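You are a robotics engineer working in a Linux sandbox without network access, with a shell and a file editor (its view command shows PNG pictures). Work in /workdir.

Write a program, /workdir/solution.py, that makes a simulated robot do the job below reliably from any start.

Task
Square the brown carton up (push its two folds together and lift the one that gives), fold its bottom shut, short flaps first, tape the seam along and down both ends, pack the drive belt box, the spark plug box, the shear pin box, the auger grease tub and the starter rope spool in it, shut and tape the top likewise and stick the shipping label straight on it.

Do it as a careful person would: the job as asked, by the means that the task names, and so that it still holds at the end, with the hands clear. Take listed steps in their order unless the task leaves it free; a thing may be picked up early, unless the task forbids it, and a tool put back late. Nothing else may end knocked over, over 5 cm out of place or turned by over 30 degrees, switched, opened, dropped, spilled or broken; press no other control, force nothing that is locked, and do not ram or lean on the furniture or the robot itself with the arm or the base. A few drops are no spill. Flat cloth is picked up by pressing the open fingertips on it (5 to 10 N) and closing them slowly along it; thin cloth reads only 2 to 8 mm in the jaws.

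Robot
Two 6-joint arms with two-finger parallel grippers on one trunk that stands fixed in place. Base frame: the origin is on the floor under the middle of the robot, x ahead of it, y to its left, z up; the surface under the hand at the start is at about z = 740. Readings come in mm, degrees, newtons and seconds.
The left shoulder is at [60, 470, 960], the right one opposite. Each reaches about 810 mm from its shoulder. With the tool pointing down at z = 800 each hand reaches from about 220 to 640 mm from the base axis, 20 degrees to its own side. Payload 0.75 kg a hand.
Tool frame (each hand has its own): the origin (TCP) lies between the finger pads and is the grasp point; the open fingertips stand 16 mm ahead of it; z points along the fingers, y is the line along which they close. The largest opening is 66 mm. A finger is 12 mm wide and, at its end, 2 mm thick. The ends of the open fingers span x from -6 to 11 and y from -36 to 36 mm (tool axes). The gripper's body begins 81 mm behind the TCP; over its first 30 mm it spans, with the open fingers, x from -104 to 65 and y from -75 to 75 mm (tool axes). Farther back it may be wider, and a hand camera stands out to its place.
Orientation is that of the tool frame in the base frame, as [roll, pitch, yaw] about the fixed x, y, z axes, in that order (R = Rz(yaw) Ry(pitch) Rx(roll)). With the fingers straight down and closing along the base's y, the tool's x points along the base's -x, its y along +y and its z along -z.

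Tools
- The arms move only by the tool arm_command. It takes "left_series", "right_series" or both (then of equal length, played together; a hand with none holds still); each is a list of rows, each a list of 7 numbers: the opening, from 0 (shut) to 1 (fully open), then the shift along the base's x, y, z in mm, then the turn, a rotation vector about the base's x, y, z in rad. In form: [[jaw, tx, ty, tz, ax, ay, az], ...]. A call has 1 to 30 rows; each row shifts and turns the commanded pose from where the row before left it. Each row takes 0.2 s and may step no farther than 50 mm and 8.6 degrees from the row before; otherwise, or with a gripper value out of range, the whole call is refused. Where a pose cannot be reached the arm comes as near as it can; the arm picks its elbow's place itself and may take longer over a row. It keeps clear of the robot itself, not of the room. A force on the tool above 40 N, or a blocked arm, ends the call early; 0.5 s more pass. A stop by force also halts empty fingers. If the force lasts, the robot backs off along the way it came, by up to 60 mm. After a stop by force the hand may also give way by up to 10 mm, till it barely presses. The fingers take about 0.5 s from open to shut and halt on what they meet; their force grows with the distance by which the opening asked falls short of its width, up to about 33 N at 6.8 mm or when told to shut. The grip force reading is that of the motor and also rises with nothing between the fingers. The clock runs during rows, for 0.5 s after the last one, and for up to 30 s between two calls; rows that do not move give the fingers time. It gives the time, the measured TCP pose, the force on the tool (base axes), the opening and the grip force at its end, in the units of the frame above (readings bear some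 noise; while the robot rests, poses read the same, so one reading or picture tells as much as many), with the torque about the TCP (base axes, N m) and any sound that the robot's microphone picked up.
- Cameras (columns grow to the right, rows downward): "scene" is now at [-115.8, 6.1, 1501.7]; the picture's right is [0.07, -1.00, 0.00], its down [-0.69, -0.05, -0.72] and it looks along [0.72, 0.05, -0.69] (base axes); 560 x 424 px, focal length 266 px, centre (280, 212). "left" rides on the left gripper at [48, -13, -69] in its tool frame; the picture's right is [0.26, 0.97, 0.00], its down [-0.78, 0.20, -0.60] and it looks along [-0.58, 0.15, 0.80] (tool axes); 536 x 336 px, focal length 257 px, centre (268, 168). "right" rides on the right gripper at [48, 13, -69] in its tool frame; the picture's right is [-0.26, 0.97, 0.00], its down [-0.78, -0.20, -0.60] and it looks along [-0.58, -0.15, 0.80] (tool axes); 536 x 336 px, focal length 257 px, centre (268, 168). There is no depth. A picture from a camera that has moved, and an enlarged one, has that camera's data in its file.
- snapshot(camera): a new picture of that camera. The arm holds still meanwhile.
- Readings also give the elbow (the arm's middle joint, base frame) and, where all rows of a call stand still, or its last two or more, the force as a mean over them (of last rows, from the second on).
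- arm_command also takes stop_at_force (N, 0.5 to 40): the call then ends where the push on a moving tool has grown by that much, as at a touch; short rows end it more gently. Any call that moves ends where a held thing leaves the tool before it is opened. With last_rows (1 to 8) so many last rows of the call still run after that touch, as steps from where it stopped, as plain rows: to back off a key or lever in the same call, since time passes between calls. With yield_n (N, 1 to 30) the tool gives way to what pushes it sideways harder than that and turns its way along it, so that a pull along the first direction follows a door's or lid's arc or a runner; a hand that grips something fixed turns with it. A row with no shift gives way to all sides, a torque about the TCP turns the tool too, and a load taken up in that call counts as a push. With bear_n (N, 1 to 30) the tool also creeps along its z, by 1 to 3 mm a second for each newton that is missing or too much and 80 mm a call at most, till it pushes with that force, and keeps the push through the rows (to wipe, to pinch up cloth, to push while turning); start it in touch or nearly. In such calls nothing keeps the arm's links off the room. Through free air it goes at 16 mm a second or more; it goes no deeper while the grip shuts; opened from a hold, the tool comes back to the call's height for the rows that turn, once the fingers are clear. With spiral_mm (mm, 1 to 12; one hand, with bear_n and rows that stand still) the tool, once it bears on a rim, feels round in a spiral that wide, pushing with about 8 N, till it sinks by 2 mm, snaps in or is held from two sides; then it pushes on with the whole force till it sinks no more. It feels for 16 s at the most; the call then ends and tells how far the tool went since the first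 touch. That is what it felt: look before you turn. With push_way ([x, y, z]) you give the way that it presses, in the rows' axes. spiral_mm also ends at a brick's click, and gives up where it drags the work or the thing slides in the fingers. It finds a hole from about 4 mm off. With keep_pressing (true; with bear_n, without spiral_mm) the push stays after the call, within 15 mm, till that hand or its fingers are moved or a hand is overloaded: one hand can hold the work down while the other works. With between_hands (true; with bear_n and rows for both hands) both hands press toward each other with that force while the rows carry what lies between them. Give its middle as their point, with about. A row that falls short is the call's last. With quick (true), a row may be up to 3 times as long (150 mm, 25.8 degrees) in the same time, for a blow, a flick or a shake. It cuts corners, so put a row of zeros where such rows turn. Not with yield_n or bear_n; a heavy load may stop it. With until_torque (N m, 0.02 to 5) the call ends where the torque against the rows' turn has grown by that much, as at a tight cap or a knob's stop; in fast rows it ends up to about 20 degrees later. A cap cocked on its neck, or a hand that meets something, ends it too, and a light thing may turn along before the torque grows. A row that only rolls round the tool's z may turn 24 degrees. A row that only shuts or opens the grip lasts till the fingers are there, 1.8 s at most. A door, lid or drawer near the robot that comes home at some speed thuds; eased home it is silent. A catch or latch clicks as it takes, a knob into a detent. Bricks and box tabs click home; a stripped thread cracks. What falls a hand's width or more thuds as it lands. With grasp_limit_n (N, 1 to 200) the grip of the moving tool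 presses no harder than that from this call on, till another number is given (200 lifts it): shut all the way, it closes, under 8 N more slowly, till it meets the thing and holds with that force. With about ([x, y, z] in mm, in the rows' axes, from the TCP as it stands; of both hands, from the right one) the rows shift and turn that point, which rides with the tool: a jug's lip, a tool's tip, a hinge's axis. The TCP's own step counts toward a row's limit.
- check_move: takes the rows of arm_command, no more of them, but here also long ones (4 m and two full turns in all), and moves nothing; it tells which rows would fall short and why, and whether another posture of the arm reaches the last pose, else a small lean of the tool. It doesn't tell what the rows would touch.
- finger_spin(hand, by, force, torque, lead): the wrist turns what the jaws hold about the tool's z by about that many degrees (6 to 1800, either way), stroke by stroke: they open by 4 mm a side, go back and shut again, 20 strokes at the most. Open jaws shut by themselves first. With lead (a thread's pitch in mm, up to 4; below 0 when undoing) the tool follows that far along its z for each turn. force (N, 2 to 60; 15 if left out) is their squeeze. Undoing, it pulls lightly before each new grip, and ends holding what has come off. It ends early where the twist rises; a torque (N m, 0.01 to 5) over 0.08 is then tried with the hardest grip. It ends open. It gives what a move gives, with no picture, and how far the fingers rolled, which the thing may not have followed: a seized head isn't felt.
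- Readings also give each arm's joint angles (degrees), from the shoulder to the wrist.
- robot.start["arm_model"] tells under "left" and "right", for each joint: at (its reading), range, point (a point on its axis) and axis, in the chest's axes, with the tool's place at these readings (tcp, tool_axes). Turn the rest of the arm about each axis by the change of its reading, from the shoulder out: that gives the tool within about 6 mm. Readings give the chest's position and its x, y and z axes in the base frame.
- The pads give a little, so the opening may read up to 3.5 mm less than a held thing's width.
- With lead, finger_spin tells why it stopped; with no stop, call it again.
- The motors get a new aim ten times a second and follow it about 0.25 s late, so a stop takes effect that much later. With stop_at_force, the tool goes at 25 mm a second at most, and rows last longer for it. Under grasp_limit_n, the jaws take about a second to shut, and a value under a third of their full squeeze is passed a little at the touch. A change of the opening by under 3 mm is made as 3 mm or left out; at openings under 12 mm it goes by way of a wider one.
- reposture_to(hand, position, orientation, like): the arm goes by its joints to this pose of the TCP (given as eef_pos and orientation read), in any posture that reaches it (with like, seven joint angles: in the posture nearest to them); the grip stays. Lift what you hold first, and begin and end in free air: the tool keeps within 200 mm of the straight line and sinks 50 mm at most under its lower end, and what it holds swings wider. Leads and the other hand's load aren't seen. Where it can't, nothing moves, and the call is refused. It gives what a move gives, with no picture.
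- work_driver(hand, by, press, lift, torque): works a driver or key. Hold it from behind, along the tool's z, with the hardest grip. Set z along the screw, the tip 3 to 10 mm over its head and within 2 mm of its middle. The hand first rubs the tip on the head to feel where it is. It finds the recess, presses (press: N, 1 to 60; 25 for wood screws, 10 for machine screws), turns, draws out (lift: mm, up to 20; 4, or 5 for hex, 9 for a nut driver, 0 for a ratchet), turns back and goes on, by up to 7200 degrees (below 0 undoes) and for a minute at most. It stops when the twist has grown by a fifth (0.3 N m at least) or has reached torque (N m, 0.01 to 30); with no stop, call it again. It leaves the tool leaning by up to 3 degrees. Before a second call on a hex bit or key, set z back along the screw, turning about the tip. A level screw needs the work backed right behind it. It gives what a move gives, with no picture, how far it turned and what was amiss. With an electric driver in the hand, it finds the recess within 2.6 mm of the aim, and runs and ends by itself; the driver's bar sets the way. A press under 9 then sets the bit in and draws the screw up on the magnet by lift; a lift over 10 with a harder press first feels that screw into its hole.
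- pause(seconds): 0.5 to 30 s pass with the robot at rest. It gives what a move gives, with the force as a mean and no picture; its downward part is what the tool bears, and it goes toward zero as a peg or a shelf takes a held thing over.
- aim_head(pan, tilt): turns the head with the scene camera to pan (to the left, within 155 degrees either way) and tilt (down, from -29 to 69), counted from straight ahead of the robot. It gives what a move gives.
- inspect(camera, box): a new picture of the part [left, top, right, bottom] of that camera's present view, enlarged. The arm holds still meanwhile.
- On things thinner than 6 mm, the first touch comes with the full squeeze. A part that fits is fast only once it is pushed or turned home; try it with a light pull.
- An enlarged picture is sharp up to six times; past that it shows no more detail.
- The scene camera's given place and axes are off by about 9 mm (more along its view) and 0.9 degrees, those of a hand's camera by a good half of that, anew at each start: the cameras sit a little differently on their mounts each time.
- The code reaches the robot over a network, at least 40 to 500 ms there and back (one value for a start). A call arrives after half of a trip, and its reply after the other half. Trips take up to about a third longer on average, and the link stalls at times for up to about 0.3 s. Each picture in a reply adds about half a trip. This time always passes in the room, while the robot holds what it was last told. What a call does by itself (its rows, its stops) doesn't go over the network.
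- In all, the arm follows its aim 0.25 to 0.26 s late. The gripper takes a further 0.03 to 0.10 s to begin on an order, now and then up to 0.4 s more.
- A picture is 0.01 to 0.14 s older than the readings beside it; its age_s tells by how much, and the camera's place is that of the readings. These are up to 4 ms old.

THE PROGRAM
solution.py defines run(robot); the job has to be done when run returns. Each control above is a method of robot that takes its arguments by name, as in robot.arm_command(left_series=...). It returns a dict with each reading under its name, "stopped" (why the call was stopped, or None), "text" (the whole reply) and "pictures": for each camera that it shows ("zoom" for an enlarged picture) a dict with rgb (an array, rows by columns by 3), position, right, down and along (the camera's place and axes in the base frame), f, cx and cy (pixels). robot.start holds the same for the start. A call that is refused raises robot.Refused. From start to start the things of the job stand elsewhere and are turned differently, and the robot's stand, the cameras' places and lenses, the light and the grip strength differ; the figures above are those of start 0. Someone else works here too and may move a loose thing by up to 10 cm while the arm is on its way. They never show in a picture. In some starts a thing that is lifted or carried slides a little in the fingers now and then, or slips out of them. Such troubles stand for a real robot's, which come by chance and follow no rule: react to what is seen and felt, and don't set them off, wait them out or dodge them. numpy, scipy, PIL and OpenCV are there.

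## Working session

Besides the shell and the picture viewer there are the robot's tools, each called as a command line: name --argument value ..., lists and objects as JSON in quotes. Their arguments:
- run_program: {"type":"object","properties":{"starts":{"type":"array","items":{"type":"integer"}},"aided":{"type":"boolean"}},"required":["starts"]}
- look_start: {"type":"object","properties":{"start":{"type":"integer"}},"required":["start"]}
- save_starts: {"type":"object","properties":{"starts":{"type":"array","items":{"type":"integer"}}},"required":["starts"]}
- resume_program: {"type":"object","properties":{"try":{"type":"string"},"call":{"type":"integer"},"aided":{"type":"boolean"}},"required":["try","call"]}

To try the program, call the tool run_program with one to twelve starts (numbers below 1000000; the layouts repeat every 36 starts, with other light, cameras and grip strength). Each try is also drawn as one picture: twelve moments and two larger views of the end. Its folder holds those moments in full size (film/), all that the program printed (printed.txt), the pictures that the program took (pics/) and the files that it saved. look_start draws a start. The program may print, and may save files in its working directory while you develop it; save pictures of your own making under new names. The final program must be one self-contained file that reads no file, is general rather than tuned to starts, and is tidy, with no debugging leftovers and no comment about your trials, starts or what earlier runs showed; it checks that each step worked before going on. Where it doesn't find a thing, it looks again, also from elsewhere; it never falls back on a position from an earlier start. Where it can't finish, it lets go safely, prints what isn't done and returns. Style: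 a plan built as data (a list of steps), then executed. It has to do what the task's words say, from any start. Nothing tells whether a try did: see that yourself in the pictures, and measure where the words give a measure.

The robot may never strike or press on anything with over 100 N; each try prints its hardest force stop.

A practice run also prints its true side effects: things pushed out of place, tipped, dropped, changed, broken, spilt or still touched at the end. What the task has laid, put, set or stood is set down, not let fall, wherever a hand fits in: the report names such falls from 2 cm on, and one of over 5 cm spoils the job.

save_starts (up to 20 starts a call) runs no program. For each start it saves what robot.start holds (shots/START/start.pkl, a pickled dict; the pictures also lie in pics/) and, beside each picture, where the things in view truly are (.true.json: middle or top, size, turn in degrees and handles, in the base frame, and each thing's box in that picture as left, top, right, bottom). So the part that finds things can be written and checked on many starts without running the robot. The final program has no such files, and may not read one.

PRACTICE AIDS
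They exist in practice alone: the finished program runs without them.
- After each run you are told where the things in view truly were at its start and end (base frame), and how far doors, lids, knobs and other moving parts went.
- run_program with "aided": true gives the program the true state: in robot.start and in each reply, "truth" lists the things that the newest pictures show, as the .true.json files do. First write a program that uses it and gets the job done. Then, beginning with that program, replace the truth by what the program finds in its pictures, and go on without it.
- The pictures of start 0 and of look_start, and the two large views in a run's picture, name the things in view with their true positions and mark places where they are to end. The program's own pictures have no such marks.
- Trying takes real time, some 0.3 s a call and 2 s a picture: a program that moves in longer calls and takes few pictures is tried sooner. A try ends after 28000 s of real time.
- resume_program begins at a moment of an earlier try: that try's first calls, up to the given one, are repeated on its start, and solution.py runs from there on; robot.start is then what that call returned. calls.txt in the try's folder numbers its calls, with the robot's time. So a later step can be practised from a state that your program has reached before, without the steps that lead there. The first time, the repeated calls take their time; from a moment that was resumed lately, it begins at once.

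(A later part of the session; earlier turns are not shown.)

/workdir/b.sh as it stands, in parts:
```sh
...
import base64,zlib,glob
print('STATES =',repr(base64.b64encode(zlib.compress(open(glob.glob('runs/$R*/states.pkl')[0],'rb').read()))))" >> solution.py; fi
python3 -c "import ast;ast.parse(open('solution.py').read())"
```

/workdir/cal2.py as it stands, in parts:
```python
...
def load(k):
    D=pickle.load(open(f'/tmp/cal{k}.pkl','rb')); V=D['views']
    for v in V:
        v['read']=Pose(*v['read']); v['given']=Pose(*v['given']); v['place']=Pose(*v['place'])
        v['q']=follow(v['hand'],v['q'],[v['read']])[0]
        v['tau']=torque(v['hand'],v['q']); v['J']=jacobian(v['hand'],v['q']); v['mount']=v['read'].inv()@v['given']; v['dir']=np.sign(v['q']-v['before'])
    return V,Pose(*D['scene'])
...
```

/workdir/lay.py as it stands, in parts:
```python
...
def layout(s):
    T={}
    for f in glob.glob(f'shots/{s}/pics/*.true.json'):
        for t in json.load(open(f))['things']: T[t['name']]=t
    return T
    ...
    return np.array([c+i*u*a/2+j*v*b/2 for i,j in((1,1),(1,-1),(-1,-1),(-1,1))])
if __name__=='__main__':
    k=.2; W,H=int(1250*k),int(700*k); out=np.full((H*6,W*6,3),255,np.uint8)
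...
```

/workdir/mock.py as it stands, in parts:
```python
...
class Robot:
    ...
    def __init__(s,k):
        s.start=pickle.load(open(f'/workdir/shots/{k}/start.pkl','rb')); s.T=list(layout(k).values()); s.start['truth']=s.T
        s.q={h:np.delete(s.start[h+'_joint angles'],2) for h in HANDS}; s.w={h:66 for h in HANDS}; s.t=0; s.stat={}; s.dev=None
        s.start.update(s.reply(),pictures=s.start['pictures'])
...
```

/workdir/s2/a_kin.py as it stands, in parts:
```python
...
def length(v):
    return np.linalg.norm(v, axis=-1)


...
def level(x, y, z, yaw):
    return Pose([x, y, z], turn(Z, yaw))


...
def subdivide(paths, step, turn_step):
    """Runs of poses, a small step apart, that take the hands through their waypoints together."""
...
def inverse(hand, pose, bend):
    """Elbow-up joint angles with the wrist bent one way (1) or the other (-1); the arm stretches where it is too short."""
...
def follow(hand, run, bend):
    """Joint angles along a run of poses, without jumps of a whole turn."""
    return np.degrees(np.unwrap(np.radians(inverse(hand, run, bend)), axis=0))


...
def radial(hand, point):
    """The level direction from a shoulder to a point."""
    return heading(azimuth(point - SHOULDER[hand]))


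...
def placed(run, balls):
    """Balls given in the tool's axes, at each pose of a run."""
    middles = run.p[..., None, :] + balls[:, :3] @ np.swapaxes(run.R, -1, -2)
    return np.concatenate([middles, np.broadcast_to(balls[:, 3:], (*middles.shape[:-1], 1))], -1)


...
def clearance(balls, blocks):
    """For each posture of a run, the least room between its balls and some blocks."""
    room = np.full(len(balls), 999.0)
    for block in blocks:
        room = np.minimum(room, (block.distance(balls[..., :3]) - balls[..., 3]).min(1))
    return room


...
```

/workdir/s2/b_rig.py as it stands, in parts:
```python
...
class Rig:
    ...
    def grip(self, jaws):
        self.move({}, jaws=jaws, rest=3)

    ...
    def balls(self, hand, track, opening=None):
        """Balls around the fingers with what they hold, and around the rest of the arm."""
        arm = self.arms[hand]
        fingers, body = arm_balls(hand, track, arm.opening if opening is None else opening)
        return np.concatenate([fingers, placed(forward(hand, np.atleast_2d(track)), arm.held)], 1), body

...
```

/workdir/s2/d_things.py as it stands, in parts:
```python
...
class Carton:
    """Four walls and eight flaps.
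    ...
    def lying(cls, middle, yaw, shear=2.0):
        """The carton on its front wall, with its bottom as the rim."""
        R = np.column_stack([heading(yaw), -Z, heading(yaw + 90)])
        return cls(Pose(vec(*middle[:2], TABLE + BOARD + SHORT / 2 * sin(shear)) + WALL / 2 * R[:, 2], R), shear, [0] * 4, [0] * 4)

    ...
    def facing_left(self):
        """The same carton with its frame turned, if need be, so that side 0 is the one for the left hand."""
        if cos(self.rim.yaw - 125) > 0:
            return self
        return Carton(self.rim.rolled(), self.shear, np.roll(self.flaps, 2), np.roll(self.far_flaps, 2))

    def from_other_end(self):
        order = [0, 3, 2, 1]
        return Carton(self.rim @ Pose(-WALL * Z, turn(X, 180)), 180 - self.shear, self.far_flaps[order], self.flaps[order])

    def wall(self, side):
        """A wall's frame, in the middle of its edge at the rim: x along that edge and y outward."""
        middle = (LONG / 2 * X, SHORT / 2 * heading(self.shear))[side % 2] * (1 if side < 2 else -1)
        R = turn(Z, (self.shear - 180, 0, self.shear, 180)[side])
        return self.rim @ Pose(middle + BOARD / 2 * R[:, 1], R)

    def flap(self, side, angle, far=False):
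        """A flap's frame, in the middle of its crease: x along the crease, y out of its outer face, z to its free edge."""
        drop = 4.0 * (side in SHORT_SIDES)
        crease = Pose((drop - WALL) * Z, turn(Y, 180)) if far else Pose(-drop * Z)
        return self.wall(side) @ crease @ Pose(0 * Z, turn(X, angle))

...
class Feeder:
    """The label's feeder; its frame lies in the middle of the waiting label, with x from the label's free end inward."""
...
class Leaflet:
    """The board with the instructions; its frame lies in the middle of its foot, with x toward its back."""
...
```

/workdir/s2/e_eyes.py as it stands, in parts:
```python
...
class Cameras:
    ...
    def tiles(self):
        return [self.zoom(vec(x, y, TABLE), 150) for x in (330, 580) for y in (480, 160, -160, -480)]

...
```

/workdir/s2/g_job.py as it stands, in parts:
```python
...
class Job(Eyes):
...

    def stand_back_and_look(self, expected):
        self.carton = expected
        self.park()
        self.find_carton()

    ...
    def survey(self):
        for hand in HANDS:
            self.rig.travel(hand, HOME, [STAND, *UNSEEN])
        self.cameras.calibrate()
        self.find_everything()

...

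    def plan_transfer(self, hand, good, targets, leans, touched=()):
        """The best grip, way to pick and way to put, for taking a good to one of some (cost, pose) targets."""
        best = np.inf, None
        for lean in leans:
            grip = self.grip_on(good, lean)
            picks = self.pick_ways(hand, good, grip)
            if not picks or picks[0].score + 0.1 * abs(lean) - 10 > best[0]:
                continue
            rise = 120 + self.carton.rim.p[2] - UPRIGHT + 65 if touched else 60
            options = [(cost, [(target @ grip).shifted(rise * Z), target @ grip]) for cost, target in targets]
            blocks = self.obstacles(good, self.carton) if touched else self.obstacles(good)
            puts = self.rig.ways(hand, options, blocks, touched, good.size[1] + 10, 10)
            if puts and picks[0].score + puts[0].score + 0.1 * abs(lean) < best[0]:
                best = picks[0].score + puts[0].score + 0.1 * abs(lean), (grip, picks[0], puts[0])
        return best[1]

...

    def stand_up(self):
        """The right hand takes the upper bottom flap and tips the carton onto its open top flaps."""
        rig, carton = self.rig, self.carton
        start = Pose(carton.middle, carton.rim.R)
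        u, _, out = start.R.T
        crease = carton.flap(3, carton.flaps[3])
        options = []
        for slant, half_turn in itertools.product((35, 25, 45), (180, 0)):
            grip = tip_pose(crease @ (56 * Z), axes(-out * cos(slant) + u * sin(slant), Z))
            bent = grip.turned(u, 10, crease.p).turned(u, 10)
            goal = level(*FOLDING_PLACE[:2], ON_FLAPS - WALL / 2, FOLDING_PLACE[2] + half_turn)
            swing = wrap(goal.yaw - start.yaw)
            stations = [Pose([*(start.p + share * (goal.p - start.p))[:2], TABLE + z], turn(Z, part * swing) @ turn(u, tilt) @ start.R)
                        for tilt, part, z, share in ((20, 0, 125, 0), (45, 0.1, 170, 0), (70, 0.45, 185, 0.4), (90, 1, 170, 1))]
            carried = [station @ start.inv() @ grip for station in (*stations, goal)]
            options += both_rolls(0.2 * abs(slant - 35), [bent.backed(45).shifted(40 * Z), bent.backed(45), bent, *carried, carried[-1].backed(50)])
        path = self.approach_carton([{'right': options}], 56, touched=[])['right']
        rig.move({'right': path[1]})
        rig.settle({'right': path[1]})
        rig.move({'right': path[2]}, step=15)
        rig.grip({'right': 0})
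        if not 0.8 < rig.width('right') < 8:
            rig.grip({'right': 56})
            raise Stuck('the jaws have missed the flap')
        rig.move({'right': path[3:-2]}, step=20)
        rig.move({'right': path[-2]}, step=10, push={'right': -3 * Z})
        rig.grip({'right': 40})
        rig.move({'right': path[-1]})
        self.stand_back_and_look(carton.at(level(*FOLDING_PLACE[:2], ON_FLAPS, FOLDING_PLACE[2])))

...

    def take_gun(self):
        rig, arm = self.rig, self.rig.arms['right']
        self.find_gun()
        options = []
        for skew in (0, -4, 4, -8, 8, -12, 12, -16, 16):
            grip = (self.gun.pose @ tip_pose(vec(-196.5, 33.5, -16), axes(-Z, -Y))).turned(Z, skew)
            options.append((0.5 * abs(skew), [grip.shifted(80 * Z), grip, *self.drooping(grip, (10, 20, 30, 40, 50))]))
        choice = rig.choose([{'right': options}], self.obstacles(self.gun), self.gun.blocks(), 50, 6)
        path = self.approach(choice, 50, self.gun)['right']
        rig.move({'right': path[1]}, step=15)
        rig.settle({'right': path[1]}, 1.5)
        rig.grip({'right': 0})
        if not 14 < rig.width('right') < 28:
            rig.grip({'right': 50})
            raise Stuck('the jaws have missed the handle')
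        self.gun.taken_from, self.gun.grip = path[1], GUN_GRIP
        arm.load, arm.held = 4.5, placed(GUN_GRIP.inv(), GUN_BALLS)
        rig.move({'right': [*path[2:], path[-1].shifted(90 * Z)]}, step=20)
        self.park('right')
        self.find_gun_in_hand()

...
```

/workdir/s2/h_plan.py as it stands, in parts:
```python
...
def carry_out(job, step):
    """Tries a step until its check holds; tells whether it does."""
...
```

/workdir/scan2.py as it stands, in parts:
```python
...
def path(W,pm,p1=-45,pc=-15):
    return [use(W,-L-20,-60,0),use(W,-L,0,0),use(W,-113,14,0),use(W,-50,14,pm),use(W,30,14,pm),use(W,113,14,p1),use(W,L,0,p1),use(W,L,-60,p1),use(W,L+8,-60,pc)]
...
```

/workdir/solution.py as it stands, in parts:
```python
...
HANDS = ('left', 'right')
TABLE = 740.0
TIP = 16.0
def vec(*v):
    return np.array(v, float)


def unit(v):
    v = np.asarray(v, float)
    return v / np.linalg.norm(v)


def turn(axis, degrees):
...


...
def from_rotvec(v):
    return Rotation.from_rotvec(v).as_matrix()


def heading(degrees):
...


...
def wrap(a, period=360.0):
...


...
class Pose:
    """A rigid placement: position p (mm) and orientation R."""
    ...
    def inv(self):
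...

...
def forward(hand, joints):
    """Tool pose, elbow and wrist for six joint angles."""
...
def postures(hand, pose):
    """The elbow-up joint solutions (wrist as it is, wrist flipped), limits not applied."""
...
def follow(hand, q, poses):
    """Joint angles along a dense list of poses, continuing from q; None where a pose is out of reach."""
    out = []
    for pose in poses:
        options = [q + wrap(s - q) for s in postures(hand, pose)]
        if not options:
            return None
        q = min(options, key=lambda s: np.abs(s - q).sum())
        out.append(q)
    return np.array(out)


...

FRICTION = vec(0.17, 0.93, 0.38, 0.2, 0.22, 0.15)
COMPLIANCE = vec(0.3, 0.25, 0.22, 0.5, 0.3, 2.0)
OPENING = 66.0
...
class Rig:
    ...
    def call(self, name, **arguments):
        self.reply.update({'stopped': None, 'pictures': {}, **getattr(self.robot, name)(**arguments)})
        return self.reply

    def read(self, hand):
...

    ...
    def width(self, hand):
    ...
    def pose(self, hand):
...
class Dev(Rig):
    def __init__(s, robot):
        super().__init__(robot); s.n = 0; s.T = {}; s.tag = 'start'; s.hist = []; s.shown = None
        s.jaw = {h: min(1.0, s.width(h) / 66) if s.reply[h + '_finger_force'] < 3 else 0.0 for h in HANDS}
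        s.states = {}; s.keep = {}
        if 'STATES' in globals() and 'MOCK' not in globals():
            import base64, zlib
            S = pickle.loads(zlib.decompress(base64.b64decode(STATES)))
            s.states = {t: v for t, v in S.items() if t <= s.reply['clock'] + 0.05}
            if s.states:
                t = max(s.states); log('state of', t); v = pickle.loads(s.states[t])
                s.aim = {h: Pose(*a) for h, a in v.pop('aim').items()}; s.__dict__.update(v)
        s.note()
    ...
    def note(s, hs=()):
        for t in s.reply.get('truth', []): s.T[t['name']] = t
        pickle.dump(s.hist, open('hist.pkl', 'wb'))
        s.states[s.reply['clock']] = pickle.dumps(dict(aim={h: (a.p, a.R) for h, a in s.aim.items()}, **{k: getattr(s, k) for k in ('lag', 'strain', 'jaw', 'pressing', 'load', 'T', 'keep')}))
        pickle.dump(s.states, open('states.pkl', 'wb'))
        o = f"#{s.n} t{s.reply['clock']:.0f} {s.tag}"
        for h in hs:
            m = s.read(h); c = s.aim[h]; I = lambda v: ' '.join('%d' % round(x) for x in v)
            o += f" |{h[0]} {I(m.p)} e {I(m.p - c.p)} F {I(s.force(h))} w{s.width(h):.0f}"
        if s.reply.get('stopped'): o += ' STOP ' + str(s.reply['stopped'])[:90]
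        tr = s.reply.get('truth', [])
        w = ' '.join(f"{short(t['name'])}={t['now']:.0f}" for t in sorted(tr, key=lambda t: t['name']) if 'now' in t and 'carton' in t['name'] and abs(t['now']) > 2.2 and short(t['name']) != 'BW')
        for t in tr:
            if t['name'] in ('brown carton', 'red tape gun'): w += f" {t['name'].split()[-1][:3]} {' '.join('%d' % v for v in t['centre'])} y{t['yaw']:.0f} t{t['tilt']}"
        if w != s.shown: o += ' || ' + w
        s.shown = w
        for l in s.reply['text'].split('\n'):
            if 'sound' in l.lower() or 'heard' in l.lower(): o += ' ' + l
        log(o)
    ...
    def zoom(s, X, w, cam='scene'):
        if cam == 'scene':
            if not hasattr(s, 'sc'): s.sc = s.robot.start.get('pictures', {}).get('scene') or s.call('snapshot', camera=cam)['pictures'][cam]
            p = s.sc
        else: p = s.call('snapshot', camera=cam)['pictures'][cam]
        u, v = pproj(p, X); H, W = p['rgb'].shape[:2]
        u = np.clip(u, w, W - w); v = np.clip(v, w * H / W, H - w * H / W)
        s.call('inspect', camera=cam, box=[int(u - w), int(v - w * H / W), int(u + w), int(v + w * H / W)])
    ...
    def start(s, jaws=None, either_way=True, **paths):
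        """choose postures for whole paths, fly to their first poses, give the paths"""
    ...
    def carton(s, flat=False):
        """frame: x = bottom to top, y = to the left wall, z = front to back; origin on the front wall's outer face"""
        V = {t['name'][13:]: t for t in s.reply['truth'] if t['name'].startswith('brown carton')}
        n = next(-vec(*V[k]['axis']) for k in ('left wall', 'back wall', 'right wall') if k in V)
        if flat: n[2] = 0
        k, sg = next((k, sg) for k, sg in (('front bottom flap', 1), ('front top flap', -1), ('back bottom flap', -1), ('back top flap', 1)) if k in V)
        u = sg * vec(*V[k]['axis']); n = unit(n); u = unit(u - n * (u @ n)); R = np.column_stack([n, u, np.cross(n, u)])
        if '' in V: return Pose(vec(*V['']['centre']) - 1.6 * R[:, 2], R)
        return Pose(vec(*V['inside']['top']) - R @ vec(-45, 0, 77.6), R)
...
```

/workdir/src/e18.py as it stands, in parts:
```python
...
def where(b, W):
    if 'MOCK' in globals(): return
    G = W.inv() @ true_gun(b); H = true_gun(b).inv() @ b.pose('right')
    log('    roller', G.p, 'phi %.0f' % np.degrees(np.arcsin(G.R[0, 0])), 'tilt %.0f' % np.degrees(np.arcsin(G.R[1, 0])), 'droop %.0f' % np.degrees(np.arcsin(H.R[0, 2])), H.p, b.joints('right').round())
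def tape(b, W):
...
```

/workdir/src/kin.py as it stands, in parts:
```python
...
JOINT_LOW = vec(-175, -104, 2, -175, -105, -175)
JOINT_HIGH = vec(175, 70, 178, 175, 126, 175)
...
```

```bash
cd /workdir; df -h . | tail -1; du -sh runs; ls runs/076_start3/pics | head -20; python3 - <<'EOF'
import pickle
H=pickle.load(open('/workdir/runs/074_start22/hist.pkl','rb'))
n,name,tag,r=H[-1]
print(r['text'][:1500]); print(r.keys())
for t in r['truth']: print(t)
EOF
```

```text
/dev/vda        252G  2.4G   79G   3% /
835M	runs
000_left.json
000_left.png
000_right.json
000_right.png
000_scene.json
000_scene.png
004_scene.json
004_scene.png
005_zoom.json
005_zoom.png
006_zoom.json
006_zoom.png
007_zoom.json
007_zoom.png
008_zoom.json
008_zoom.png
009_zoom.json
009_zoom.png
010_zoom.json
010_zoom.png
clock: 407.1
left_eef_pos: [402.9, 120.6, 971.9]
left_orientation: [-162.9, -23.6, -132.9]
left_contact_force: [1.1, -0.4, -1.6]
left_moment: [-0.07, -0.06, 0.03]
left_width: 0.0
left_finger_force: 19.1
left_joint angles: [35.7, 17.1, 0.0, 88.8, 28.3, 61.7, 75.4]
left_elbow: [177.9, 385.2, 1229.0]
right_eef_pos: [300.0, -301.4, 1029.9]
right_orientation: [-180.0, -0.1, -0.2]
right_contact_force: [2.4, 1.6, 1.6]
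right_moment: [-0.12, 0.06, -0.02]
right_width: 0.0
right_finger_force: 18.8
right_joint angles: [35.2, -12.2, 0.0, 109.1, -0.1, 82.9, -144.7]
right_elbow: [55.9, -473.0, 1265.9]
right joints allow a turn about the tool's z of: [320.0, -30.0]
chest position: [0.0, 0.1, 960.0]
chest axes: [[1.0, 0.0, 0.0], [0.0, 1.0, 0.0], [0.0, 0.0, 1.0]]
head pan, tilt: [5.0, 60.2]
dict_keys(['stopped', 'text', 'clock', 'left_eef_pos', 'left_orientation', 'left_contact_force', 'left_moment', 'left_width', 'left_finger_force', 'left_joint angles', 'left_elbow', 'right_eef_pos', 'right_orientation', 'right_contact_force', 'right_moment', 'right_width', 'right_finger_force', 'right_joint angles', 'right_elbow', "left joints allow a turn about the tool's z of", "right joints allow a turn about the tool's z of", 'chest position', 'chest axes', 'head pan, tilt', 'truth', 'arm_model', 'left_mean force', 'right_mean force', 'cmd'])
{'name': 'brown carton', 'centre': [296.0, -27.0, 792.0], 'size': [220.0, 101.0, 4.0], 'yaw': 143.0, 'tilt': 89, 'foot_top_z': [742.0, 843.0]}
{'name': 'drive belt box', 'centre': [564.0, 139.0, 753.0], 'size': [115.0, 48.0, 26.0], 'yaw': -173.0, 'tilt': 0, 'foot_top_z': [740.0, 766.0]}
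{'name': 'brown carton inside', 'top': [343.0, 35.0, 749.0], 'size': [208.0, 138.0], 'yaw': 143.0}
{'name': 'spark plug box', 'centre': [374.0, 417.0, 752.0], 'size': [86.0, 26.0, 24.0], 'yaw': 113.0, 'tilt': 0, 'foot_top_z': [740.0, 764.0]}
{'name': 'shear pin box', 'centre': [587.0, 270.0, 754.0], 'size': [64.0, 42.0, 28.0], 'yaw': -155.0, 'tilt': 0, 'foot_top_z': [740.0, 768.0]}
{'name': 'auger grease tub', 'centre': [540.0, 34.0, 758.0], 'size': [49.0, 49.0, 36.0], 'yaw': -16.0, 'tilt': 0, 'foot_top_z': [740.0, 776.0]}
{'name': 'starter rope spool', 'centre': [289.0, 379.0, 755.0], 'size': [48.0, 48.0, 30.0], 'yaw': -103.0, 'tilt': 0, 'foot_top_z': [740.0, 770.0]}
{'name': 'shipping label', 'centre': [515.0, -275.0, 815.0], 'size': [76.0, 114.0, 0.0], 'yaw': -90.0, 'tilt': 0, 'foot_top_z': [814.0, 816.0]}
{'name': 'brown carton back top flap', 'centre': [393.0, 105.0, 882.0], 'handles': [[397.0, 111.0, 910.0]], 'moves': 'turns', 'axis': [0.8, -0.6, 0.0], 'pivot': [387.0, 97.0, 845.0], 'now': -15.7, 'shut_open': [90.0, 0.0]}
{'name': 'brown carton right top flap', 'centre': [251.0, 102.0, 878.0], 'handles': [[250.0, 102.0, 908.0]], 'moves': 'turns', 'axis': [0.59, 0.81, 0.01], 'pivot': [252.0, 102.0, 840.0], 'now': -1.3, 'shut_open': [90.0, 0.0]}
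{'name': 'brown carton back wall', 'centre': [387.0, 97.0, 794.0], 'moves': 'turns', 'axis': [0.01, 0.01, -1.0], 'pivot': [298.0, 161.0, 794.0], 'now': 90.8, 'shut_open': [90.0, 0.0]}
{'name': 'brown carton right wall', 'centre': [252.0, 102.0, 793.0], 'moves': 'turns', 'axis': [0.01, 0.01, -1.0], 'pivot': [209.0, 40.0, 792.0], 'now': 89.2, 'shut_open': [90.0, 0.0]}
{'name': 'brown carton back bottom flap', 'centre': [364.0, 67.0, 743.0], 'handles': [[318.0, 65.0, 742.0]], 'moves': 'turns', 'axis': [-0.8, 0.6, 0.0], 'pivot': [387.0, 97.0, 743.0], 'now': 89.4, 'shut_open': [90.0, 0.0]}
{'name': 'brown carton right bottom flap', 'centre': [283.0, 80.0, 746.0], 'handles': [[293.0, 43.0, 746.0]], 'moves': 'turns', 'axis': [-0.59, -0.81, -0.01], 'pivot': [252.0, 102.0, 746.0], 'now': 89.8, 'shut_open': [90.0, 0.0]}
{'name': 'brown carton front bottom flap', 'centre': [320.0, 4.0, 742.0], 'handles': [[366.0, 6.0, 743.0]], 'moves': 'turns', 'axis': [0.8, -0.6, 0.0], 'pivot': [297.0, -27.0, 742.0], 'now': 90.1, 'shut_open': [90.0, 0.0]}
{'name': 'red tape gun', 'centre': [370.0, -407.0, 769.0], 'size': [307.0, 125.0, 58.0], 'yaw': 19.0, 'tilt': 0, 'foot_top_z': [740.0, 798.0], 'handles': [[287.0, -453.0, 769.0]]}
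```

```bash
cd /workdir; cat > s2/z_dev.py <<'EOF'


# ================================================================ development harness
import pickle, time, base64, zlib, traceback
np.set_printoptions(precision=1, suppress=True, linewidth=220)
def log(*a):
    with open('log.txt', 'a') as f: print(*a, file=f)
def I(v): return ' '.join('%d' % round(x) for x in v)
def freeze(o):
    if isinstance(o, (list, tuple)): return type(o)(freeze(v) for v in o)
    if isinstance(o, dict): return {k: freeze(v) for k, v in o.items()}
    if hasattr(o, '__dict__') and type(o).__name__ in globals(): return {'__class': type(o).__name__, **freeze(o.__dict__)}
    return o
def thaw(o):
    if isinstance(o, (list, tuple)): return type(o)(thaw(v) for v in o)
    if isinstance(o, dict):
        d = {k: thaw(v) for k, v in o.items() if k != '__class'}
        if '__class' not in o: return d
        x = object.__new__(globals()[o['__class']]); x.__dict__.update(d); return x
    return o
SIDE_NAMES = ('left', 'front', 'right', 'back')
def true_carton(V, old=None):
    """V: name -> truth entry"""
    V = {k[13:]: t for k, t in V.items() if k.startswith('brown carton')}
    t = V['left wall']['now'] if 'left wall' in V else V['right wall']['now'] if 'right wall' in V else 180 - V['back wall']['now'] if 'back wall' in V else None
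    if t is None: return None
    C = Carton(Pose(0 * Z), t, [np.nan] * 4, [np.nan] * 4); a, b = [], []
    for s, n in enumerate(SIDE_NAMES):
        k = '' if n == 'front' else n + ' wall'
        if k in V: a.append(C.wall(s) @ (-WALL / 2 * Z)); b.append(V[k]['centre'])
        for far, e in ((False, 'bottom'), (True, 'top')):
            f = V.get(f'{n} {e} flap')
            if f:
                (C.far_flaps if far else C.flaps)[s] = f['now']; F = C.flap(s, f['now'], far)
                a += [F.p, F @ (38 * Z), F @ (50 * X), F @ (-50 * X)]; b += [f['pivot'], f['centre'], vec(*f['pivot']) + 50 * unit(f['axis']), vec(*f['pivot']) - 50 * unit(f['axis'])]
    if len(a) < 4: return None
    a, b = np.array(a), np.array(b, float)
    R = Rotation.align_vectors(b - b.mean(0), a - a.mean(0))[0].as_matrix(); C.rim = Pose(b.mean(0) - R @ a.mean(0), R)
    if R[2, 2] < -0.8: C = C.from_other_end()
    if C.stands: C = C.facing_left()
    return C
def true_gun(g, s0=None):
    c, h = vec(*g['centre']), vec(*g['handles'][0])
    if s0 is None:
        R = turn(Z, g['yaw']); return Pose(c + R @ vec(141.5, -50.5, 0), R)
    d = unit(c - h); w = unit(np.cross(d, s0)); t = np.cross(w, d)
    R = np.column_stack([d, t, w]) @ turn(Z, -np.degrees(np.arctan2(17.4, 93)))
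    return Pose(c + R @ vec(141.5, -50.5, 0), R)
def show_carton(C):
    if C is None: return 'none'
    return f"{I(C.rim.p if C.stands else C.middle)} m{C.rim.yaw:.0f} t{C.shear:.0f} up{C.rim.R[2,2]:.2f} fl {C.flaps.round()} far {C.far_flaps.round()}"
class DevRig(Rig):
    def __init__(s, robot):
        Rig0.__init__(s, robot); s.n = OPT.get('call0', 0); s.T = {}; s.hist = []; s.shown = None; s.now = {}; s.tag = ''
    def call(s, name, **kw):
        r = Rig0.call(s, name, **kw); s.n += 1
        s.now = {t['name']: t for t in r.get('truth', [])}; s.T.update(s.now)
        s.hist.append((s.n, name, s.tag, {k: v for k, v in r.items() if k not in ('pictures', 'arm_model', 'text')}))
        if r.get('stopped') or 'out of reach' in r['text']: log('   !!', r['text'].split('\n')[0][:250], r.get('stopped'))
        return r
    def drive(s, tracks, push):
        heard = len(s.sounds)
        try: Rig0.drive(s, tracks, push)
        finally:
            o = f"  #{s.n}"
            for h, t in tracks.items():
                m = s.tip(h); o += f" |{h[0]} {I(m)} e {I(m - forward(h, t[-1]) @ (TIP * Z))} F {I(s.reply[h + '_contact_force'])} w{s.width(h):.0f}"
            if 'MOCK' not in globals():
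                try: w = show_carton(true_carton(s.now))
                except Exception: w = '?'
                if w != s.shown: o += ' || ' + w
                s.shown = w
            log(o, s.sounds[heard:])
Rig0, Rig = Rig, DevRig
class DevCameras(Cameras):
    taken = []
    def zoom(s, *a):
        v = Cameras0.zoom(s, *a); s.keep('scene', v); return v
    def whole(s):
        v = Cameras0.whole(s); s.keep('whole', v); return v
    def from_hand(s, h):
        v = Cameras0.from_hand(s, h); s.keep(h, v); return v
    def keep(s, cam, v):
        if 'MOCK' not in globals():
            s.taken.append(dict(cam=cam, n=s.rig.n, f=v.f, middle=v.middle, place=(v.place.p, v.place.R), given=(v.given.p, v.given.R), png=cv2.imencode('.png', v.rgb)[1], truth=s.rig.now))
Cameras0, Cameras = Cameras, DevCameras
def beliefs(job): return freeze({k: v for k, v in job.__dict__.items() if k not in ('rig', 'cameras')})
LOOKS = []
def recorded(method):
    def wrapper(s, *a):
        s.cameras.taken.clear(); t0 = time.process_time()
        args = [('good', s.goods.index(x)) if isinstance(x, Good) else [s.goods.index(g) for g in x] if isinstance(x, list) else ('thing', type(x).__name__) if isinstance(x, (Carton, Gun, Feeder)) else x for x in a]
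        rec = dict(kind=method.__name__, args=args, tag=s.rig.tag, before=beliefs(s), arms=freeze(s.rig.arms), reply={k: v for k, v in s.rig.reply.items() if k not in ('pictures', 'arm_model', 'text', 'truth')})
        try:
            rec['result'] = result = method(s, *a); return result
        finally:
            rec.update(views=list(s.cameras.taken), after=beliefs(s), T=dict(s.rig.T))
            if 'MOCK' not in globals():
                with open('looks.pkl', 'ab') as f: pickle.dump(rec, f)
    wrapper.__name__ = method.__name__
    return wrapper
class TrueJob(Job):
    def read_good(s, good):
        t = s.rig.now.get(good.name)
        if t:
            if t['tilt'] > 10: log('   tilted', t)
            good.pose = level(*t['centre'], t['yaw'])
        return t
    @recorded
    def find_everything(s):
        s.cameras.whole(); s.cameras.tiles(); s.cameras.zoom(vec(700, 30, 850), 260); s.rig.now = T = s.rig.T
        for good in s.goods: s.read_good(good)
        C = true_carton(T); s.carton = Carton.lying(C.middle, C.rim.yaw)
        s.gun = Gun(true_gun(T['red tape gun'])); g = T['shipping label']; s.feeder = Feeder(level(*g['centre'], g['yaw'] + 90))
        if 'leaflet' in T: g = T['leaflet']; s.leaflet = Leaflet(level(*g['centre'][:2], TABLE, g['yaw'] + 90) @ Pose(-96 * X))
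        log('   carton', show_carton(s.carton), 'leaflet', s.leaflet and I(s.leaflet.pose.p), 'gun', I(s.gun.pose.p), 'label', I(s.feeder.pose.p), [I([*g.pose.p[:2], g.pose.yaw]) for g in s.goods])
    @recorded
    def find_goods(s, goods):
        for good in goods:
            if 'MOCK' in globals(): continue
            if len(goods) == 1 and good.pose: s.cameras.zoom(good.pose.p, 110)
            else: s.rig.call('snapshot', camera='scene') if good is goods[0] else 0
            was = good.pose
            if not s.read_good(good):
                s.cameras.whole()
                if not s.read_good(good): log('   not seen', good.name)
            if was and length(was.p - good.pose.p) > 3: log('   good', good.name, I(was.p), '->', I(good.pose.p), 'yaw %d' % wrap(good.pose.yaw - was.yaw, 180))
    def read_carton(s):
        C = true_carton(s.rig.now)
        if C is None: log('   carton not seen'); return s.carton
        log('   carton', show_carton(C), '   expected', show_carton(s.carton)[:22])
        for a, b in ((C.flaps, s.carton.flaps), (C.far_flaps, s.carton.far_flaps)): a[np.isnan(a)] = b[np.isnan(a)]
        if C.stands: C.rim = level(*C.rim.p[:2], ON_FLAPS if C.rim.p[2] > 880 else UPRIGHT, C.rim.yaw)
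        return C
    @recorded
    def find_carton(s):
        s.cameras.zoom(s.carton.middle, 180)
        if 'MOCK' not in globals(): s.carton = s.read_carton()
    @recorded
    def has_moved(s, thing, hand):
        if 'MOCK' in globals(): return False
        if thing is s.carton:
            s.cameras.zoom(s.carton.middle, 180); C = true_carton(s.rig.now)
            moved = C is not None and length((C.middle - s.carton.middle)[:2]) > 6
        else:
            s.cameras.from_hand(hand); now = s.rig.now
            s.cameras.zoom(thing.pose @ (-130 * X * (thing is s.gun)), 110 + 60 * (thing is s.gun)); now = {**now, **s.rig.now}
            t = now.get(thing.name if isinstance(thing, Good) else 'red tape gun' if thing is s.gun else 'shipping label')
            moved = t is not None and length((true_gun(t).p if thing is s.gun else vec(*t['centre'])) - thing.pose.p) > 5
        if moved: log('   MOVED', type(thing).__name__)
        return moved
    @recorded
    def find_gun(s):
        s.cameras.zoom(s.gun.pose @ (-140 * X), 170)
        if 'red tape gun' in s.rig.now and 'MOCK' not in globals():
            g = s.rig.now['red tape gun']; s.gun.pose = true_gun(g); log('   gun', g['centre'], g['yaw'], g['tilt'])
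    @recorded
    def find_gun_in_hand(s):
        if 'MOCK' in globals(): return
        s.cameras.from_hand('right'); P = s.rig.pose('right'); s.cameras.zoom(P @ s.gun.grip.inv() @ (-120 * X), 170)
        s.gun.grip = true_gun(s.rig.T['red tape gun'], -P.R[:, 1]).inv() @ P
        s.rig.arms['right'].held = placed(s.gun.grip.inv(), GUN_BALLS)
        log('   grip', s.gun.grip.p, 'droop %.0f' % np.degrees(np.arcsin(s.gun.grip.R[0, 2])))
    @recorded
    def find_tape(s, part):
        s.cameras.zoom(s.carton.rim.p, 130); s.done.add(part)
    @recorded
    def find_feeder(s):
        s.cameras.zoom(s.feeder.pose.p, 110)
        g = s.rig.now.get('shipping label')
        if g: s.feeder = Feeder(level(*g['centre'], g['yaw'] + 90))
    @recorded
    def label_is_in_hand(s):
        s.cameras.from_hand('right'); s.cameras.zoom(s.feeder.pose.p + 40 * Z, 130); log('   label', s.rig.T.get('shipping label')); return True
    @recorded
    def find_label(s):
        s.cameras.zoom(s.carton.rim.p, 130); g = s.rig.now.get('shipping label')
        if 'MOCK' in globals(): s.label = LABEL_PLACE; return
        s.label = s.carton.rim.inv() @ level(*g['centre'], g['yaw'] + 90); log('   label', s.label.p, '%.1f' % s.label.yaw, g['tilt'], g['foot_top_z'])
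def run(robot):
    job = TrueJob(robot) if OPT.get('aided', True) else DevJob(robot); first = 0; states = {}; t0 = time.time()
    if 'STATES' in globals():
        S = pickle.loads(zlib.decompress(base64.b64decode(STATES))); t = min(S, key=lambda t: abs(t - robot.start['clock']))
        first, job.rig.n, b, arms, job.cameras.scene_error, job.rig.T, scene = S[t]; job.__dict__.update(thaw(b)); job.rig.arms = thaw(arms); log('resumed', t, robot.start['clock'])
        first = [p.title for p in PLAN].index(first[0], max(0, first[1] - 4)); states = {k: v for k, v in S.items() if k < t}
        job.cameras.scene = thaw(scene); job.cameras.scene.rgb = np.zeros((424, 560, 3), np.uint8)
    try:
        for i, step in list(enumerate(PLAN))[first:]:
            if step.title == OPT.get('until'): break
            job.rig.tag = step.title; log(f"== {i} {step.title} #{job.rig.n} t{job.rig.reply['clock']:.0f} real {time.time() - t0:.0f}")
            scene = job.cameras.scene and {k: v for k, v in freeze(job.cameras.scene).items() if k != 'rgb'}
            states[job.rig.reply['clock']] = ((step.title, i), job.rig.n, beliefs(job), freeze(job.rig.arms), job.cameras.scene_error, dict(job.rig.T), scene)
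            if not carry_out(job, step): print('NOT DONE', step.title); log('NOT DONE'); break
        else: print('ALL DONE')
    except Exception:
        e = traceback.format_exc(); log(e); print('CRASH in', job.rig.tag, e[-300:])
    finally:
        pickle.dump(states, open('states.pkl', 'wb')); pickle.dump(job.rig.hist, open('hist.pkl', 'wb')); log(f"end #{job.rig.n} t{job.rig.reply['clock']:.0f} real {time.time() - t0:.0f}")
_print = print
def print(*a): _print(*a); log('PRINT', *a)
EOF
cat > mk.sh <<'EOF'
#!/bin/bash
# [R=run dir prefix] mk.sh "dict(...)" : development build;  mk.sh final
cd /workdir
if [ "$1" = final ]; then cat s2/[a-h]_*.py > solution.py; else
{ cat s2/[a-h]_*.py; echo; echo "OPT = ${1:-dict()}"; cat s2/z_dev.py; [ -n "$X" ] && cat $X
if [ -n "$R" ]; then python3 -c "
import base64,zlib,glob
print('STATES =',repr(base64.b64encode(zlib.compress(open(glob.glob('runs/$R*/states.pkl')[0],'rb').read()))))"; fi; } > ${O:-solution.py}; fi
python3 -c "import ast;ast.parse(open('${O:-solution.py}').read())"
EOF
chmod +x mk.sh
cat > mock2.py <<'EOF'
"""kinematic dry run: python3 mock2.py starts..."""
import sys,pickle,os,time,subprocess
import numpy as np
from lay import layout
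os.environ['O']='/tmp/mock_%d.py'%os.getpid(); subprocess.run(['./mk.sh',os.environ.get('OPT','dict()')]); src=open(os.environ['O']).read()
g={'MOCK':True,'__name__':'sol'}; exec(compile(src,os.environ['O'],'exec'),g); globals().update({k:v for k,v in g.items() if k[0]!='_' and k not in('print','time')})
g['COMPLIANCE'][:]=0; g['FRICTION'][:]=0
def cal(s): s.whole()
g['Cameras0'].calibrate=cal
def full_layout(k):
    T=layout(k); rng=np.random.default_rng(k)
    if os.path.exists(f'/workdir/truth/{k}.pkl'): return pickle.load(open(f'/workdir/truth/{k}.pkl','rb'))
    t=T['brown carton inside']; y=np.radians(t['yaw']); c=vec(t['top'][0]-45*np.sin(y),t['top'][1]+45*np.cos(y),0)
    C=Carton.lying(c-75*heading(t['yaw']+180),t['yaw']+180)
    T={n:t for n,t in T.items() if 'carton' not in n}
    T['brown carton left wall']=dict(name='brown carton left wall',centre=C.wall(0)@(-50.5*Z),now=2)
    for s,n in enumerate(SIDE_NAMES):
        F=C.flap(s,0); T[f'brown carton {n} bottom flap']=dict(name=f'brown carton {n} bottom flap',now=0,pivot=F.p,centre=F@(38*Z),axis=F.R[:,0])
    if 'red tape gun' not in T:
        L=vec(*T['shipping label']['centre']); y=min(-430,L[1]-150) if L[0]<620 else -440
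        T['red tape gun']=dict(name='red tape gun',centre=[375,y,769],yaw=rng.uniform(-6,10),handles=[[0,0,0]])
    T.setdefault('leaflet',dict(name='leaflet',centre=[765,30,873],yaw=-90))
    for n,size,*_ in GOODS: T.setdefault(n,dict(name=n,centre=[300,540,740+size[2]/2],yaw=0,tilt=0))
    return T
class Robot:
    class Refused(Exception): pass
    def __init__(s,k):
        s.start=pickle.load(open(f'/workdir/shots/{k}/start.pkl','rb')); s.T=list(full_layout(k).values())
        s.q={h:np.delete(s.start[h+'_joint angles'],2) for h in HANDS}; s.w={h:66 for h in HANDS}; s.t=0
        s.pics=s.start['pictures']; s.start.update(s.reply())
    def reply(s,**k):
        r=dict(clock=s.t,text='',stopped=None,truth=s.T,pictures={})
        f=sys._getframe(); want=0
        while f:
            n=f.f_code.co_name
            if n=='transfer': want=f.f_locals['good'].size[1]-2
            if n=='take_gun': want=20
            if n=='stand_up': want=2
            f=f.f_back
        for h in HANDS:
            P=forward(h,s.q[h])
            r.update({h+'_eef_pos':list(P.p),h+'_orientation':list(Rotation.from_matrix(P.R).as_euler('xyz',degrees=True)),h+'_joint angles':list(np.insert(s.q[h],2,0)),h+'_contact_force':[0,0,0],h+'_width':max(want,s.w[h]),h+'_finger_force':0})
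        r.update(k); return r
    def arm_command(s,**k):
        hs=[h for h in HANDS if h+'_series' in k]; n=len(k[hs[0]+'_series']); assert 0<n<=30
        for h in hs:
            P=forward(h,s.q[h])
            for r in k[h+'_series']:
                assert np.linalg.norm(r[1:4])<=50 and np.linalg.norm(r[4:])<=.1501
                P=Pose(P.p+r[1:4],from_rotvec(r[4:])@P.R); s.q[h]=s.q[h]+wrap(inverse(h,P,np.sign(s.q[h][4]))-s.q[h]); s.w[h]=66*r[0]
        s.t+=.8+.2*n; return s.reply()
    def reposture_to(s,hand,position,orientation,like):
        s.q[hand]=np.delete(like,2); s.t+=3; return s.reply()
    def pause(s,seconds): s.t+=seconds; return s.reply()
    def snapshot(s,camera): return s.reply(pictures={camera:s.pics[camera]})
    def inspect(s,camera,box): return s.reply(pictures={'zoom':s.pics[camera]})
    def aim_head(s,**k): return s.reply()
choose=g['Rig0'].choose
def noted(s,*a,**k):
    c=choose(s,*a,**k); log('   choice',{h:(round(w.margin),round(w.score),I(w.postures[0])) for h,w in c.items()}); return c
g['Rig0'].choose=noted
if __name__=='__main__':
  for k in sys.argv[1:]:
    os.chdir('/workdir'); r=Robot(int(k)); os.makedirs(f'/tmp/mock/{k}',exist_ok=True); os.chdir(f'/tmp/mock/{k}'); open('log.txt','w').close(); t=time.time()
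    print('--',k,flush=True); g['run'](r); print('   sim',round(r.t),'real',round(time.time()-t),flush=True)
EOF
export OMP_NUM_THREADS=1; python3 mock2.py 22; grep -v "^  #" /tmp/mock/22/log.txt | cut -c1-200 | tail -40
```

```text
-- 22Traceback (most recent call last):
  File "/tmp/mock_10030.py", line 1781, in run
    job.rig.tag = step.title; log(f"== {i} {step.title} #{job.rig.n} t{job.rig.reply['clock']:.0f} real {time.time() - t0:.0f}")
                              ~~~^^^^^^^^^^^^^^^^^^^^^^^^^^^^^^^^^^^^^^^^^^^^^^^^^^^^^^^^^^^^^^^^^^^^^^^^^^^^^^^^^^^^^^^^^^^^^^^
  File "/tmp/mock_10030.py", line 1598, in log
    with open('log.txt', 'a') as f: print(*a, file=f)
                                    ~~~~~^^^^^^^^^^^^
TypeError: print() got an unexpected keyword argument 'file'

During handling of the above exception, another exception occurred:

Traceback (most recent call last):
  File "/tmp/mock_10030.py", line 1787, in run
    e = traceback.format_exc(); log(e); print('CRASH in', job.rig.tag, e[-300:])
                                ~~~^^^
  File "/tmp/mock_10030.py", line 1598, in log
    with open('log.txt', 'a') as f: print(*a, file=f)
                                    ~~~~~^^^^^^^^^^^^
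TypeError: print() got an unexpected keyword argument 'file'

During handling of the above exception, another exception occurred:

Traceback (most recent call last):
  File "/workdir/mock2.py", line 65, in <module>
    print('--',k,flush=True); g['run'](r); print('   sim',round(r.t),'real',round(time.time()-t),flush=True)
                              ~~~~~~~~^^^
  File "/tmp/mock_10030.py", line 1789, in run
    pickle.dump(states, open('states.pkl', 'wb')); pickle.dump(job.rig.hist, open('hist.pkl', 'wb')); log(f"end #{job.rig.n} t{job.rig.reply['clock']:.0f} real {time.time() - t0:.0f}")
                                                                                                      ~~~^^^^^^^^^^^^^^^^^^^^^^^^^^^^^^^^^^^^^^^^^^^^^^^^^^^^^^^^^^^^^^^^^^^^^^^^^^^^^^^
  File "/tmp/mock_10030.py", line 1598, in log
    with open('log.txt', 'a') as f: print(*a, file=f)
                                    ~~~~~^^^^^^^^^^^^
TypeError: print() got an unexpected keyword argument 'file'
```

```bash
cd /workdir; sed -i "s/with open('log.txt', 'a') as f: print(\*a, file=f)/with open('log.txt', 'a') as f: _print(*a, file=f)/" s2/z_dev.py; wc -l s2/*; export OMP_NUM_THREADS=1; python3 mock2.py 22; grep -v "^  #" /tmp/mock/22/log.txt | cut -c1-200 | tail -40
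```

```text
  272 s2/a_kin.py
  236 s2/b_rig.py
  178 s2/c_sight.py
  143 s2/d_things.py
   68 s2/e_eyes.py
   11 s2/f_find.py
  616 s2/g_job.py
   65 s2/h_plan.py
  200 s2/z_dev.py
 1789 total
-- 22
Trouble as I fold the short bottom flaps: the hands cannot get there.
Trouble as I fold the short bottom flaps: the hands cannot get there.
Trouble as I fold the short bottom flaps: the hands cannot get there.
NOT DONE fold the short bottom flaps
   sim 205 real 4
== 0 look over the bench #0 t0 real 0
   carton 370 -5 746 m90 t2 up0.00 fl [0. 0. 0. 0.] far [0. 0. 0. 0.] leaflet 669 30 740 gun 516 -481 769 label 515 -275 815 ['562 139 -174', '374 417 113', '587 270 -155', '540 34 -16', '289 379 -103
== 1 make room for the carton #13 t5 real 0
== 2 draw the flat carton into reach #47 t79 real 3
   choice {'left': (7, 0, '54 27 128 3 -25 -2'), 'right': (7, 0, '53 26 129 -3 -26 1')}
== 3 square the carton up #63 t112 real 3
   choice {'left': (12, -11, '23 20 123 44 34 -13'), 'right': (12, -11, '41 27 105 25 37 22')}
== 4 stand it bottom up #87 t155 real 3
   choice {'right': (12, -9, '93 17 117 -93 61 49')}
== 5 slide the carton into reach to fold its bottom #97 t179 real 3
== 6 spread the long bottom flaps #97 t179 real 3
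   choice {'left': (12, -11, '43 37 44 25 97 97'), 'right': (12, -8, '68 19 73 -18 67 -161')}
== 7 fold the short bottom flaps #105 t205 real 3
PRINT Trouble as I fold the short bottom flaps: the hands cannot get there.
PRINT Trouble as I fold the short bottom flaps: the hands cannot get there.
PRINT Trouble as I fold the short bottom flaps: the hands cannot get there.
PRINT NOT DONE fold the short bottom flaps
NOT DONE
end #108 t205 real 4
```

```bash
cd /workdir; cat > scanp.py <<'EOF'
"""planner scans"""
import sys,os
sys.argv=sys.argv[:1]+sys.argv[1:]
from mock2 import *
os.makedirs('/tmp/mock/s',exist_ok=True)
def why(rig,hand,options,blocks,touched=(),opening=66):
    best=None
    for cost,path in options:
        for bend in (1,-1):
            track=follow(hand,subdivide({hand:path},30,12)[hand],bend); f,b=rig.balls(hand,track,opening)
            sl=np.minimum(track-JOINT_LOW,JOINT_HIGH-track); i,j=np.unravel_index(sl.argmin(),sl.shape)
            parts={f'q{j}@{i}/{len(track)}':sl.min()-1,'sing':(bend*track[:,4]).min()-12,'fing':clearance(f,blocks).min(),'bench':clearance(b,[BENCH]).min(),'body':clearance(b,blocks).min(),'touched':clearance(b,list(touched)).min(),'shoulder':clearance(b[:,:-8],[SHOULDERS[hand]]).min()}
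            k=min(parts,key=parts.get)
            if best is None or parts[k]>best[0]: best=parts[k],k,cost,bend
    return best
class Halt(Exception): pass
def setup(k=22):
    os.chdir('/workdir'); r=Robot(k); os.chdir('/tmp/mock/s'); job=TrueJob(r); job.survey(); job.has_moved=lambda *a:False
    for good in job.goods: good.pose=None
    return job
def probe(job,f,*a,skip=0):
    """margins of the first choose (after skipping some)"""
    out=[]
    def fake(variants,blocks,touched=(),opening=66,enough=12):
        res=[{h:why(job.rig,h,o,blocks,touched,opening) for h,o in v.items()} for v in variants]
        out.append(max(res,key=lambda r:min(v[0] for v in r.values())))
        if len(out)>skip: raise Halt
        return g['Rig0'].choose(job.rig,variants,blocks,touched,opening,enough)
    job.rig.choose=fake
    try: f(*a)
    except Halt: pass
    except Stuck as e: out.append({'x':(-99,str(e),0,0)})
    del job.rig.choose
    return ' '.join(f"{h[0]}:{v[0]:.0f}({v[1]},c{v[2]:.0f}{'' if v[3]>0 else ',-'})" for r in out for h,v in r.items())
EOF
cat > sc1.py <<'EOF'
from scanp import *
job=setup()
for z in (ON_FLAPS,UPRIGHT):
  for place in ((350,20,140),(350,-10,140),(348,100,135),(330,60,135),(330,20,135),(330,20,120),(330,20,150)):
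    o=[]
    for f,fl in ((job.spread_long_flaps,[0]*4),(job.fold_short_flaps,[0,-17,0,-17]),(job.fold_long_flaps,[78,-17,78,-17])):
        job.carton=Carton(level(*place[:2],z,place[2]),90,fl,[0 if z>900 else 90]*4); o.append(probe(job,f))
    print(z,place,' | '.join(o))
EOF
python3 sc1.py
```

```text
916.5 (350, 20, 140) l:47(sing,c4) r:30(q4@0/9,c6,-) | l:14(q5@11/19,c0) r:-4(touched,c2) | l:35(q4@0/16,c2) r:26(touched,c6)
916.5 (350, -10, 140) l:46(q1@5/9,c4) r:32(touched,c6,-) | l:16(q5@11/19,c0) r:-4(touched,c2) | l:34(q1@10/16,c2) r:26(touched,c6)
916.5 (348, 100, 135) l:50(touched,c4) r:19(q3@0/9,c6,-) | l:3(q5@11/19,c0) r:-7(q2@0/19,c2) | l:33(touched,c4) r:34(q1@10/16,c4)
916.5 (330, 60, 135) l:49(sing,c4) r:23(q3@0/9,c4,-) | l:8(q5@11/19,c0) r:-4(touched,c2) | l:33(touched,c4) r:33(sing,c4)
916.5 (330, 20, 135) l:49(q1@5/9,c4) r:24(q4@0/9,c6,-) | l:10(q5@11/19,c0) r:9(q2@0/19,c0) | l:33(touched,c4) r:30(sing,c4)
916.5 (330, 20, 120) l:38(q1@5/9,c4) r:37(q5@0/9,c2) | l:-4(touched,c2) r:17(touched,c0) | l:26(touched,c6) r:38(touched,c4)
916.5 (330, 20, 150) l:51(q4@8/9,c2) r:30(q3@0/9,c6,-) | l:17(touched,c0) r:-7(q2@0/19,c0) | l:41(touched,c2) r:21(sing,c6)
844.0 (350, 20, 140) l:39(q1@5/9,c2) r:32(touched,c6,-) | l:14(q5@11/19,c0) r:3(q2@0/19,c0) | l:33(touched,c4) r:23(touched,c6,-)
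844.0 (350, -10, 140) l:38(sing,c4) r:32(touched,c6,-) | l:16(q5@11/19,c0) r:17(touched,c0) | l:32(q1@10/16,c4) r:23(touched,c6,-)
844.0 (348, 100, 135) l:43(q1@5/9,c2) r:23(q3@0/9,c4,-) | l:3(q5@11/19,c0) r:-4(touched,c2) | l:38(q1@2/16,c4) r:27(body,c4,-)
844.0 (330, 60, 135) l:43(q1@5/9,c2) r:29(q5@0/9,c6) | l:8(q5@11/19,c0) r:13(q1@11/19,c0) | l:37(q5@15/16,c4) r:21(body,c4,-)
844.0 (330, 20, 135) l:39(q1@5/9,c2) r:32(touched,c6) | l:10(q5@11/19,c0) r:17(touched,c0) | l:33(touched,c4) r:21(body,c4)
844.0 (330, 20, 120) l:34(q1@5/9,c4) r:43(q1@2/9,c2) | l:-4(touched,c2,-) r:17(touched,c0) | l:25(q1@0/16,c6) r:25(body,c2)
844.0 (330, 20, 150) l:42(q1@2/9,c0) r:32(touched,c6,-) | l:17(touched,c0) r:-4(touched,c2) | l:37(sing,c2) r:18(sing,c6,-)
```

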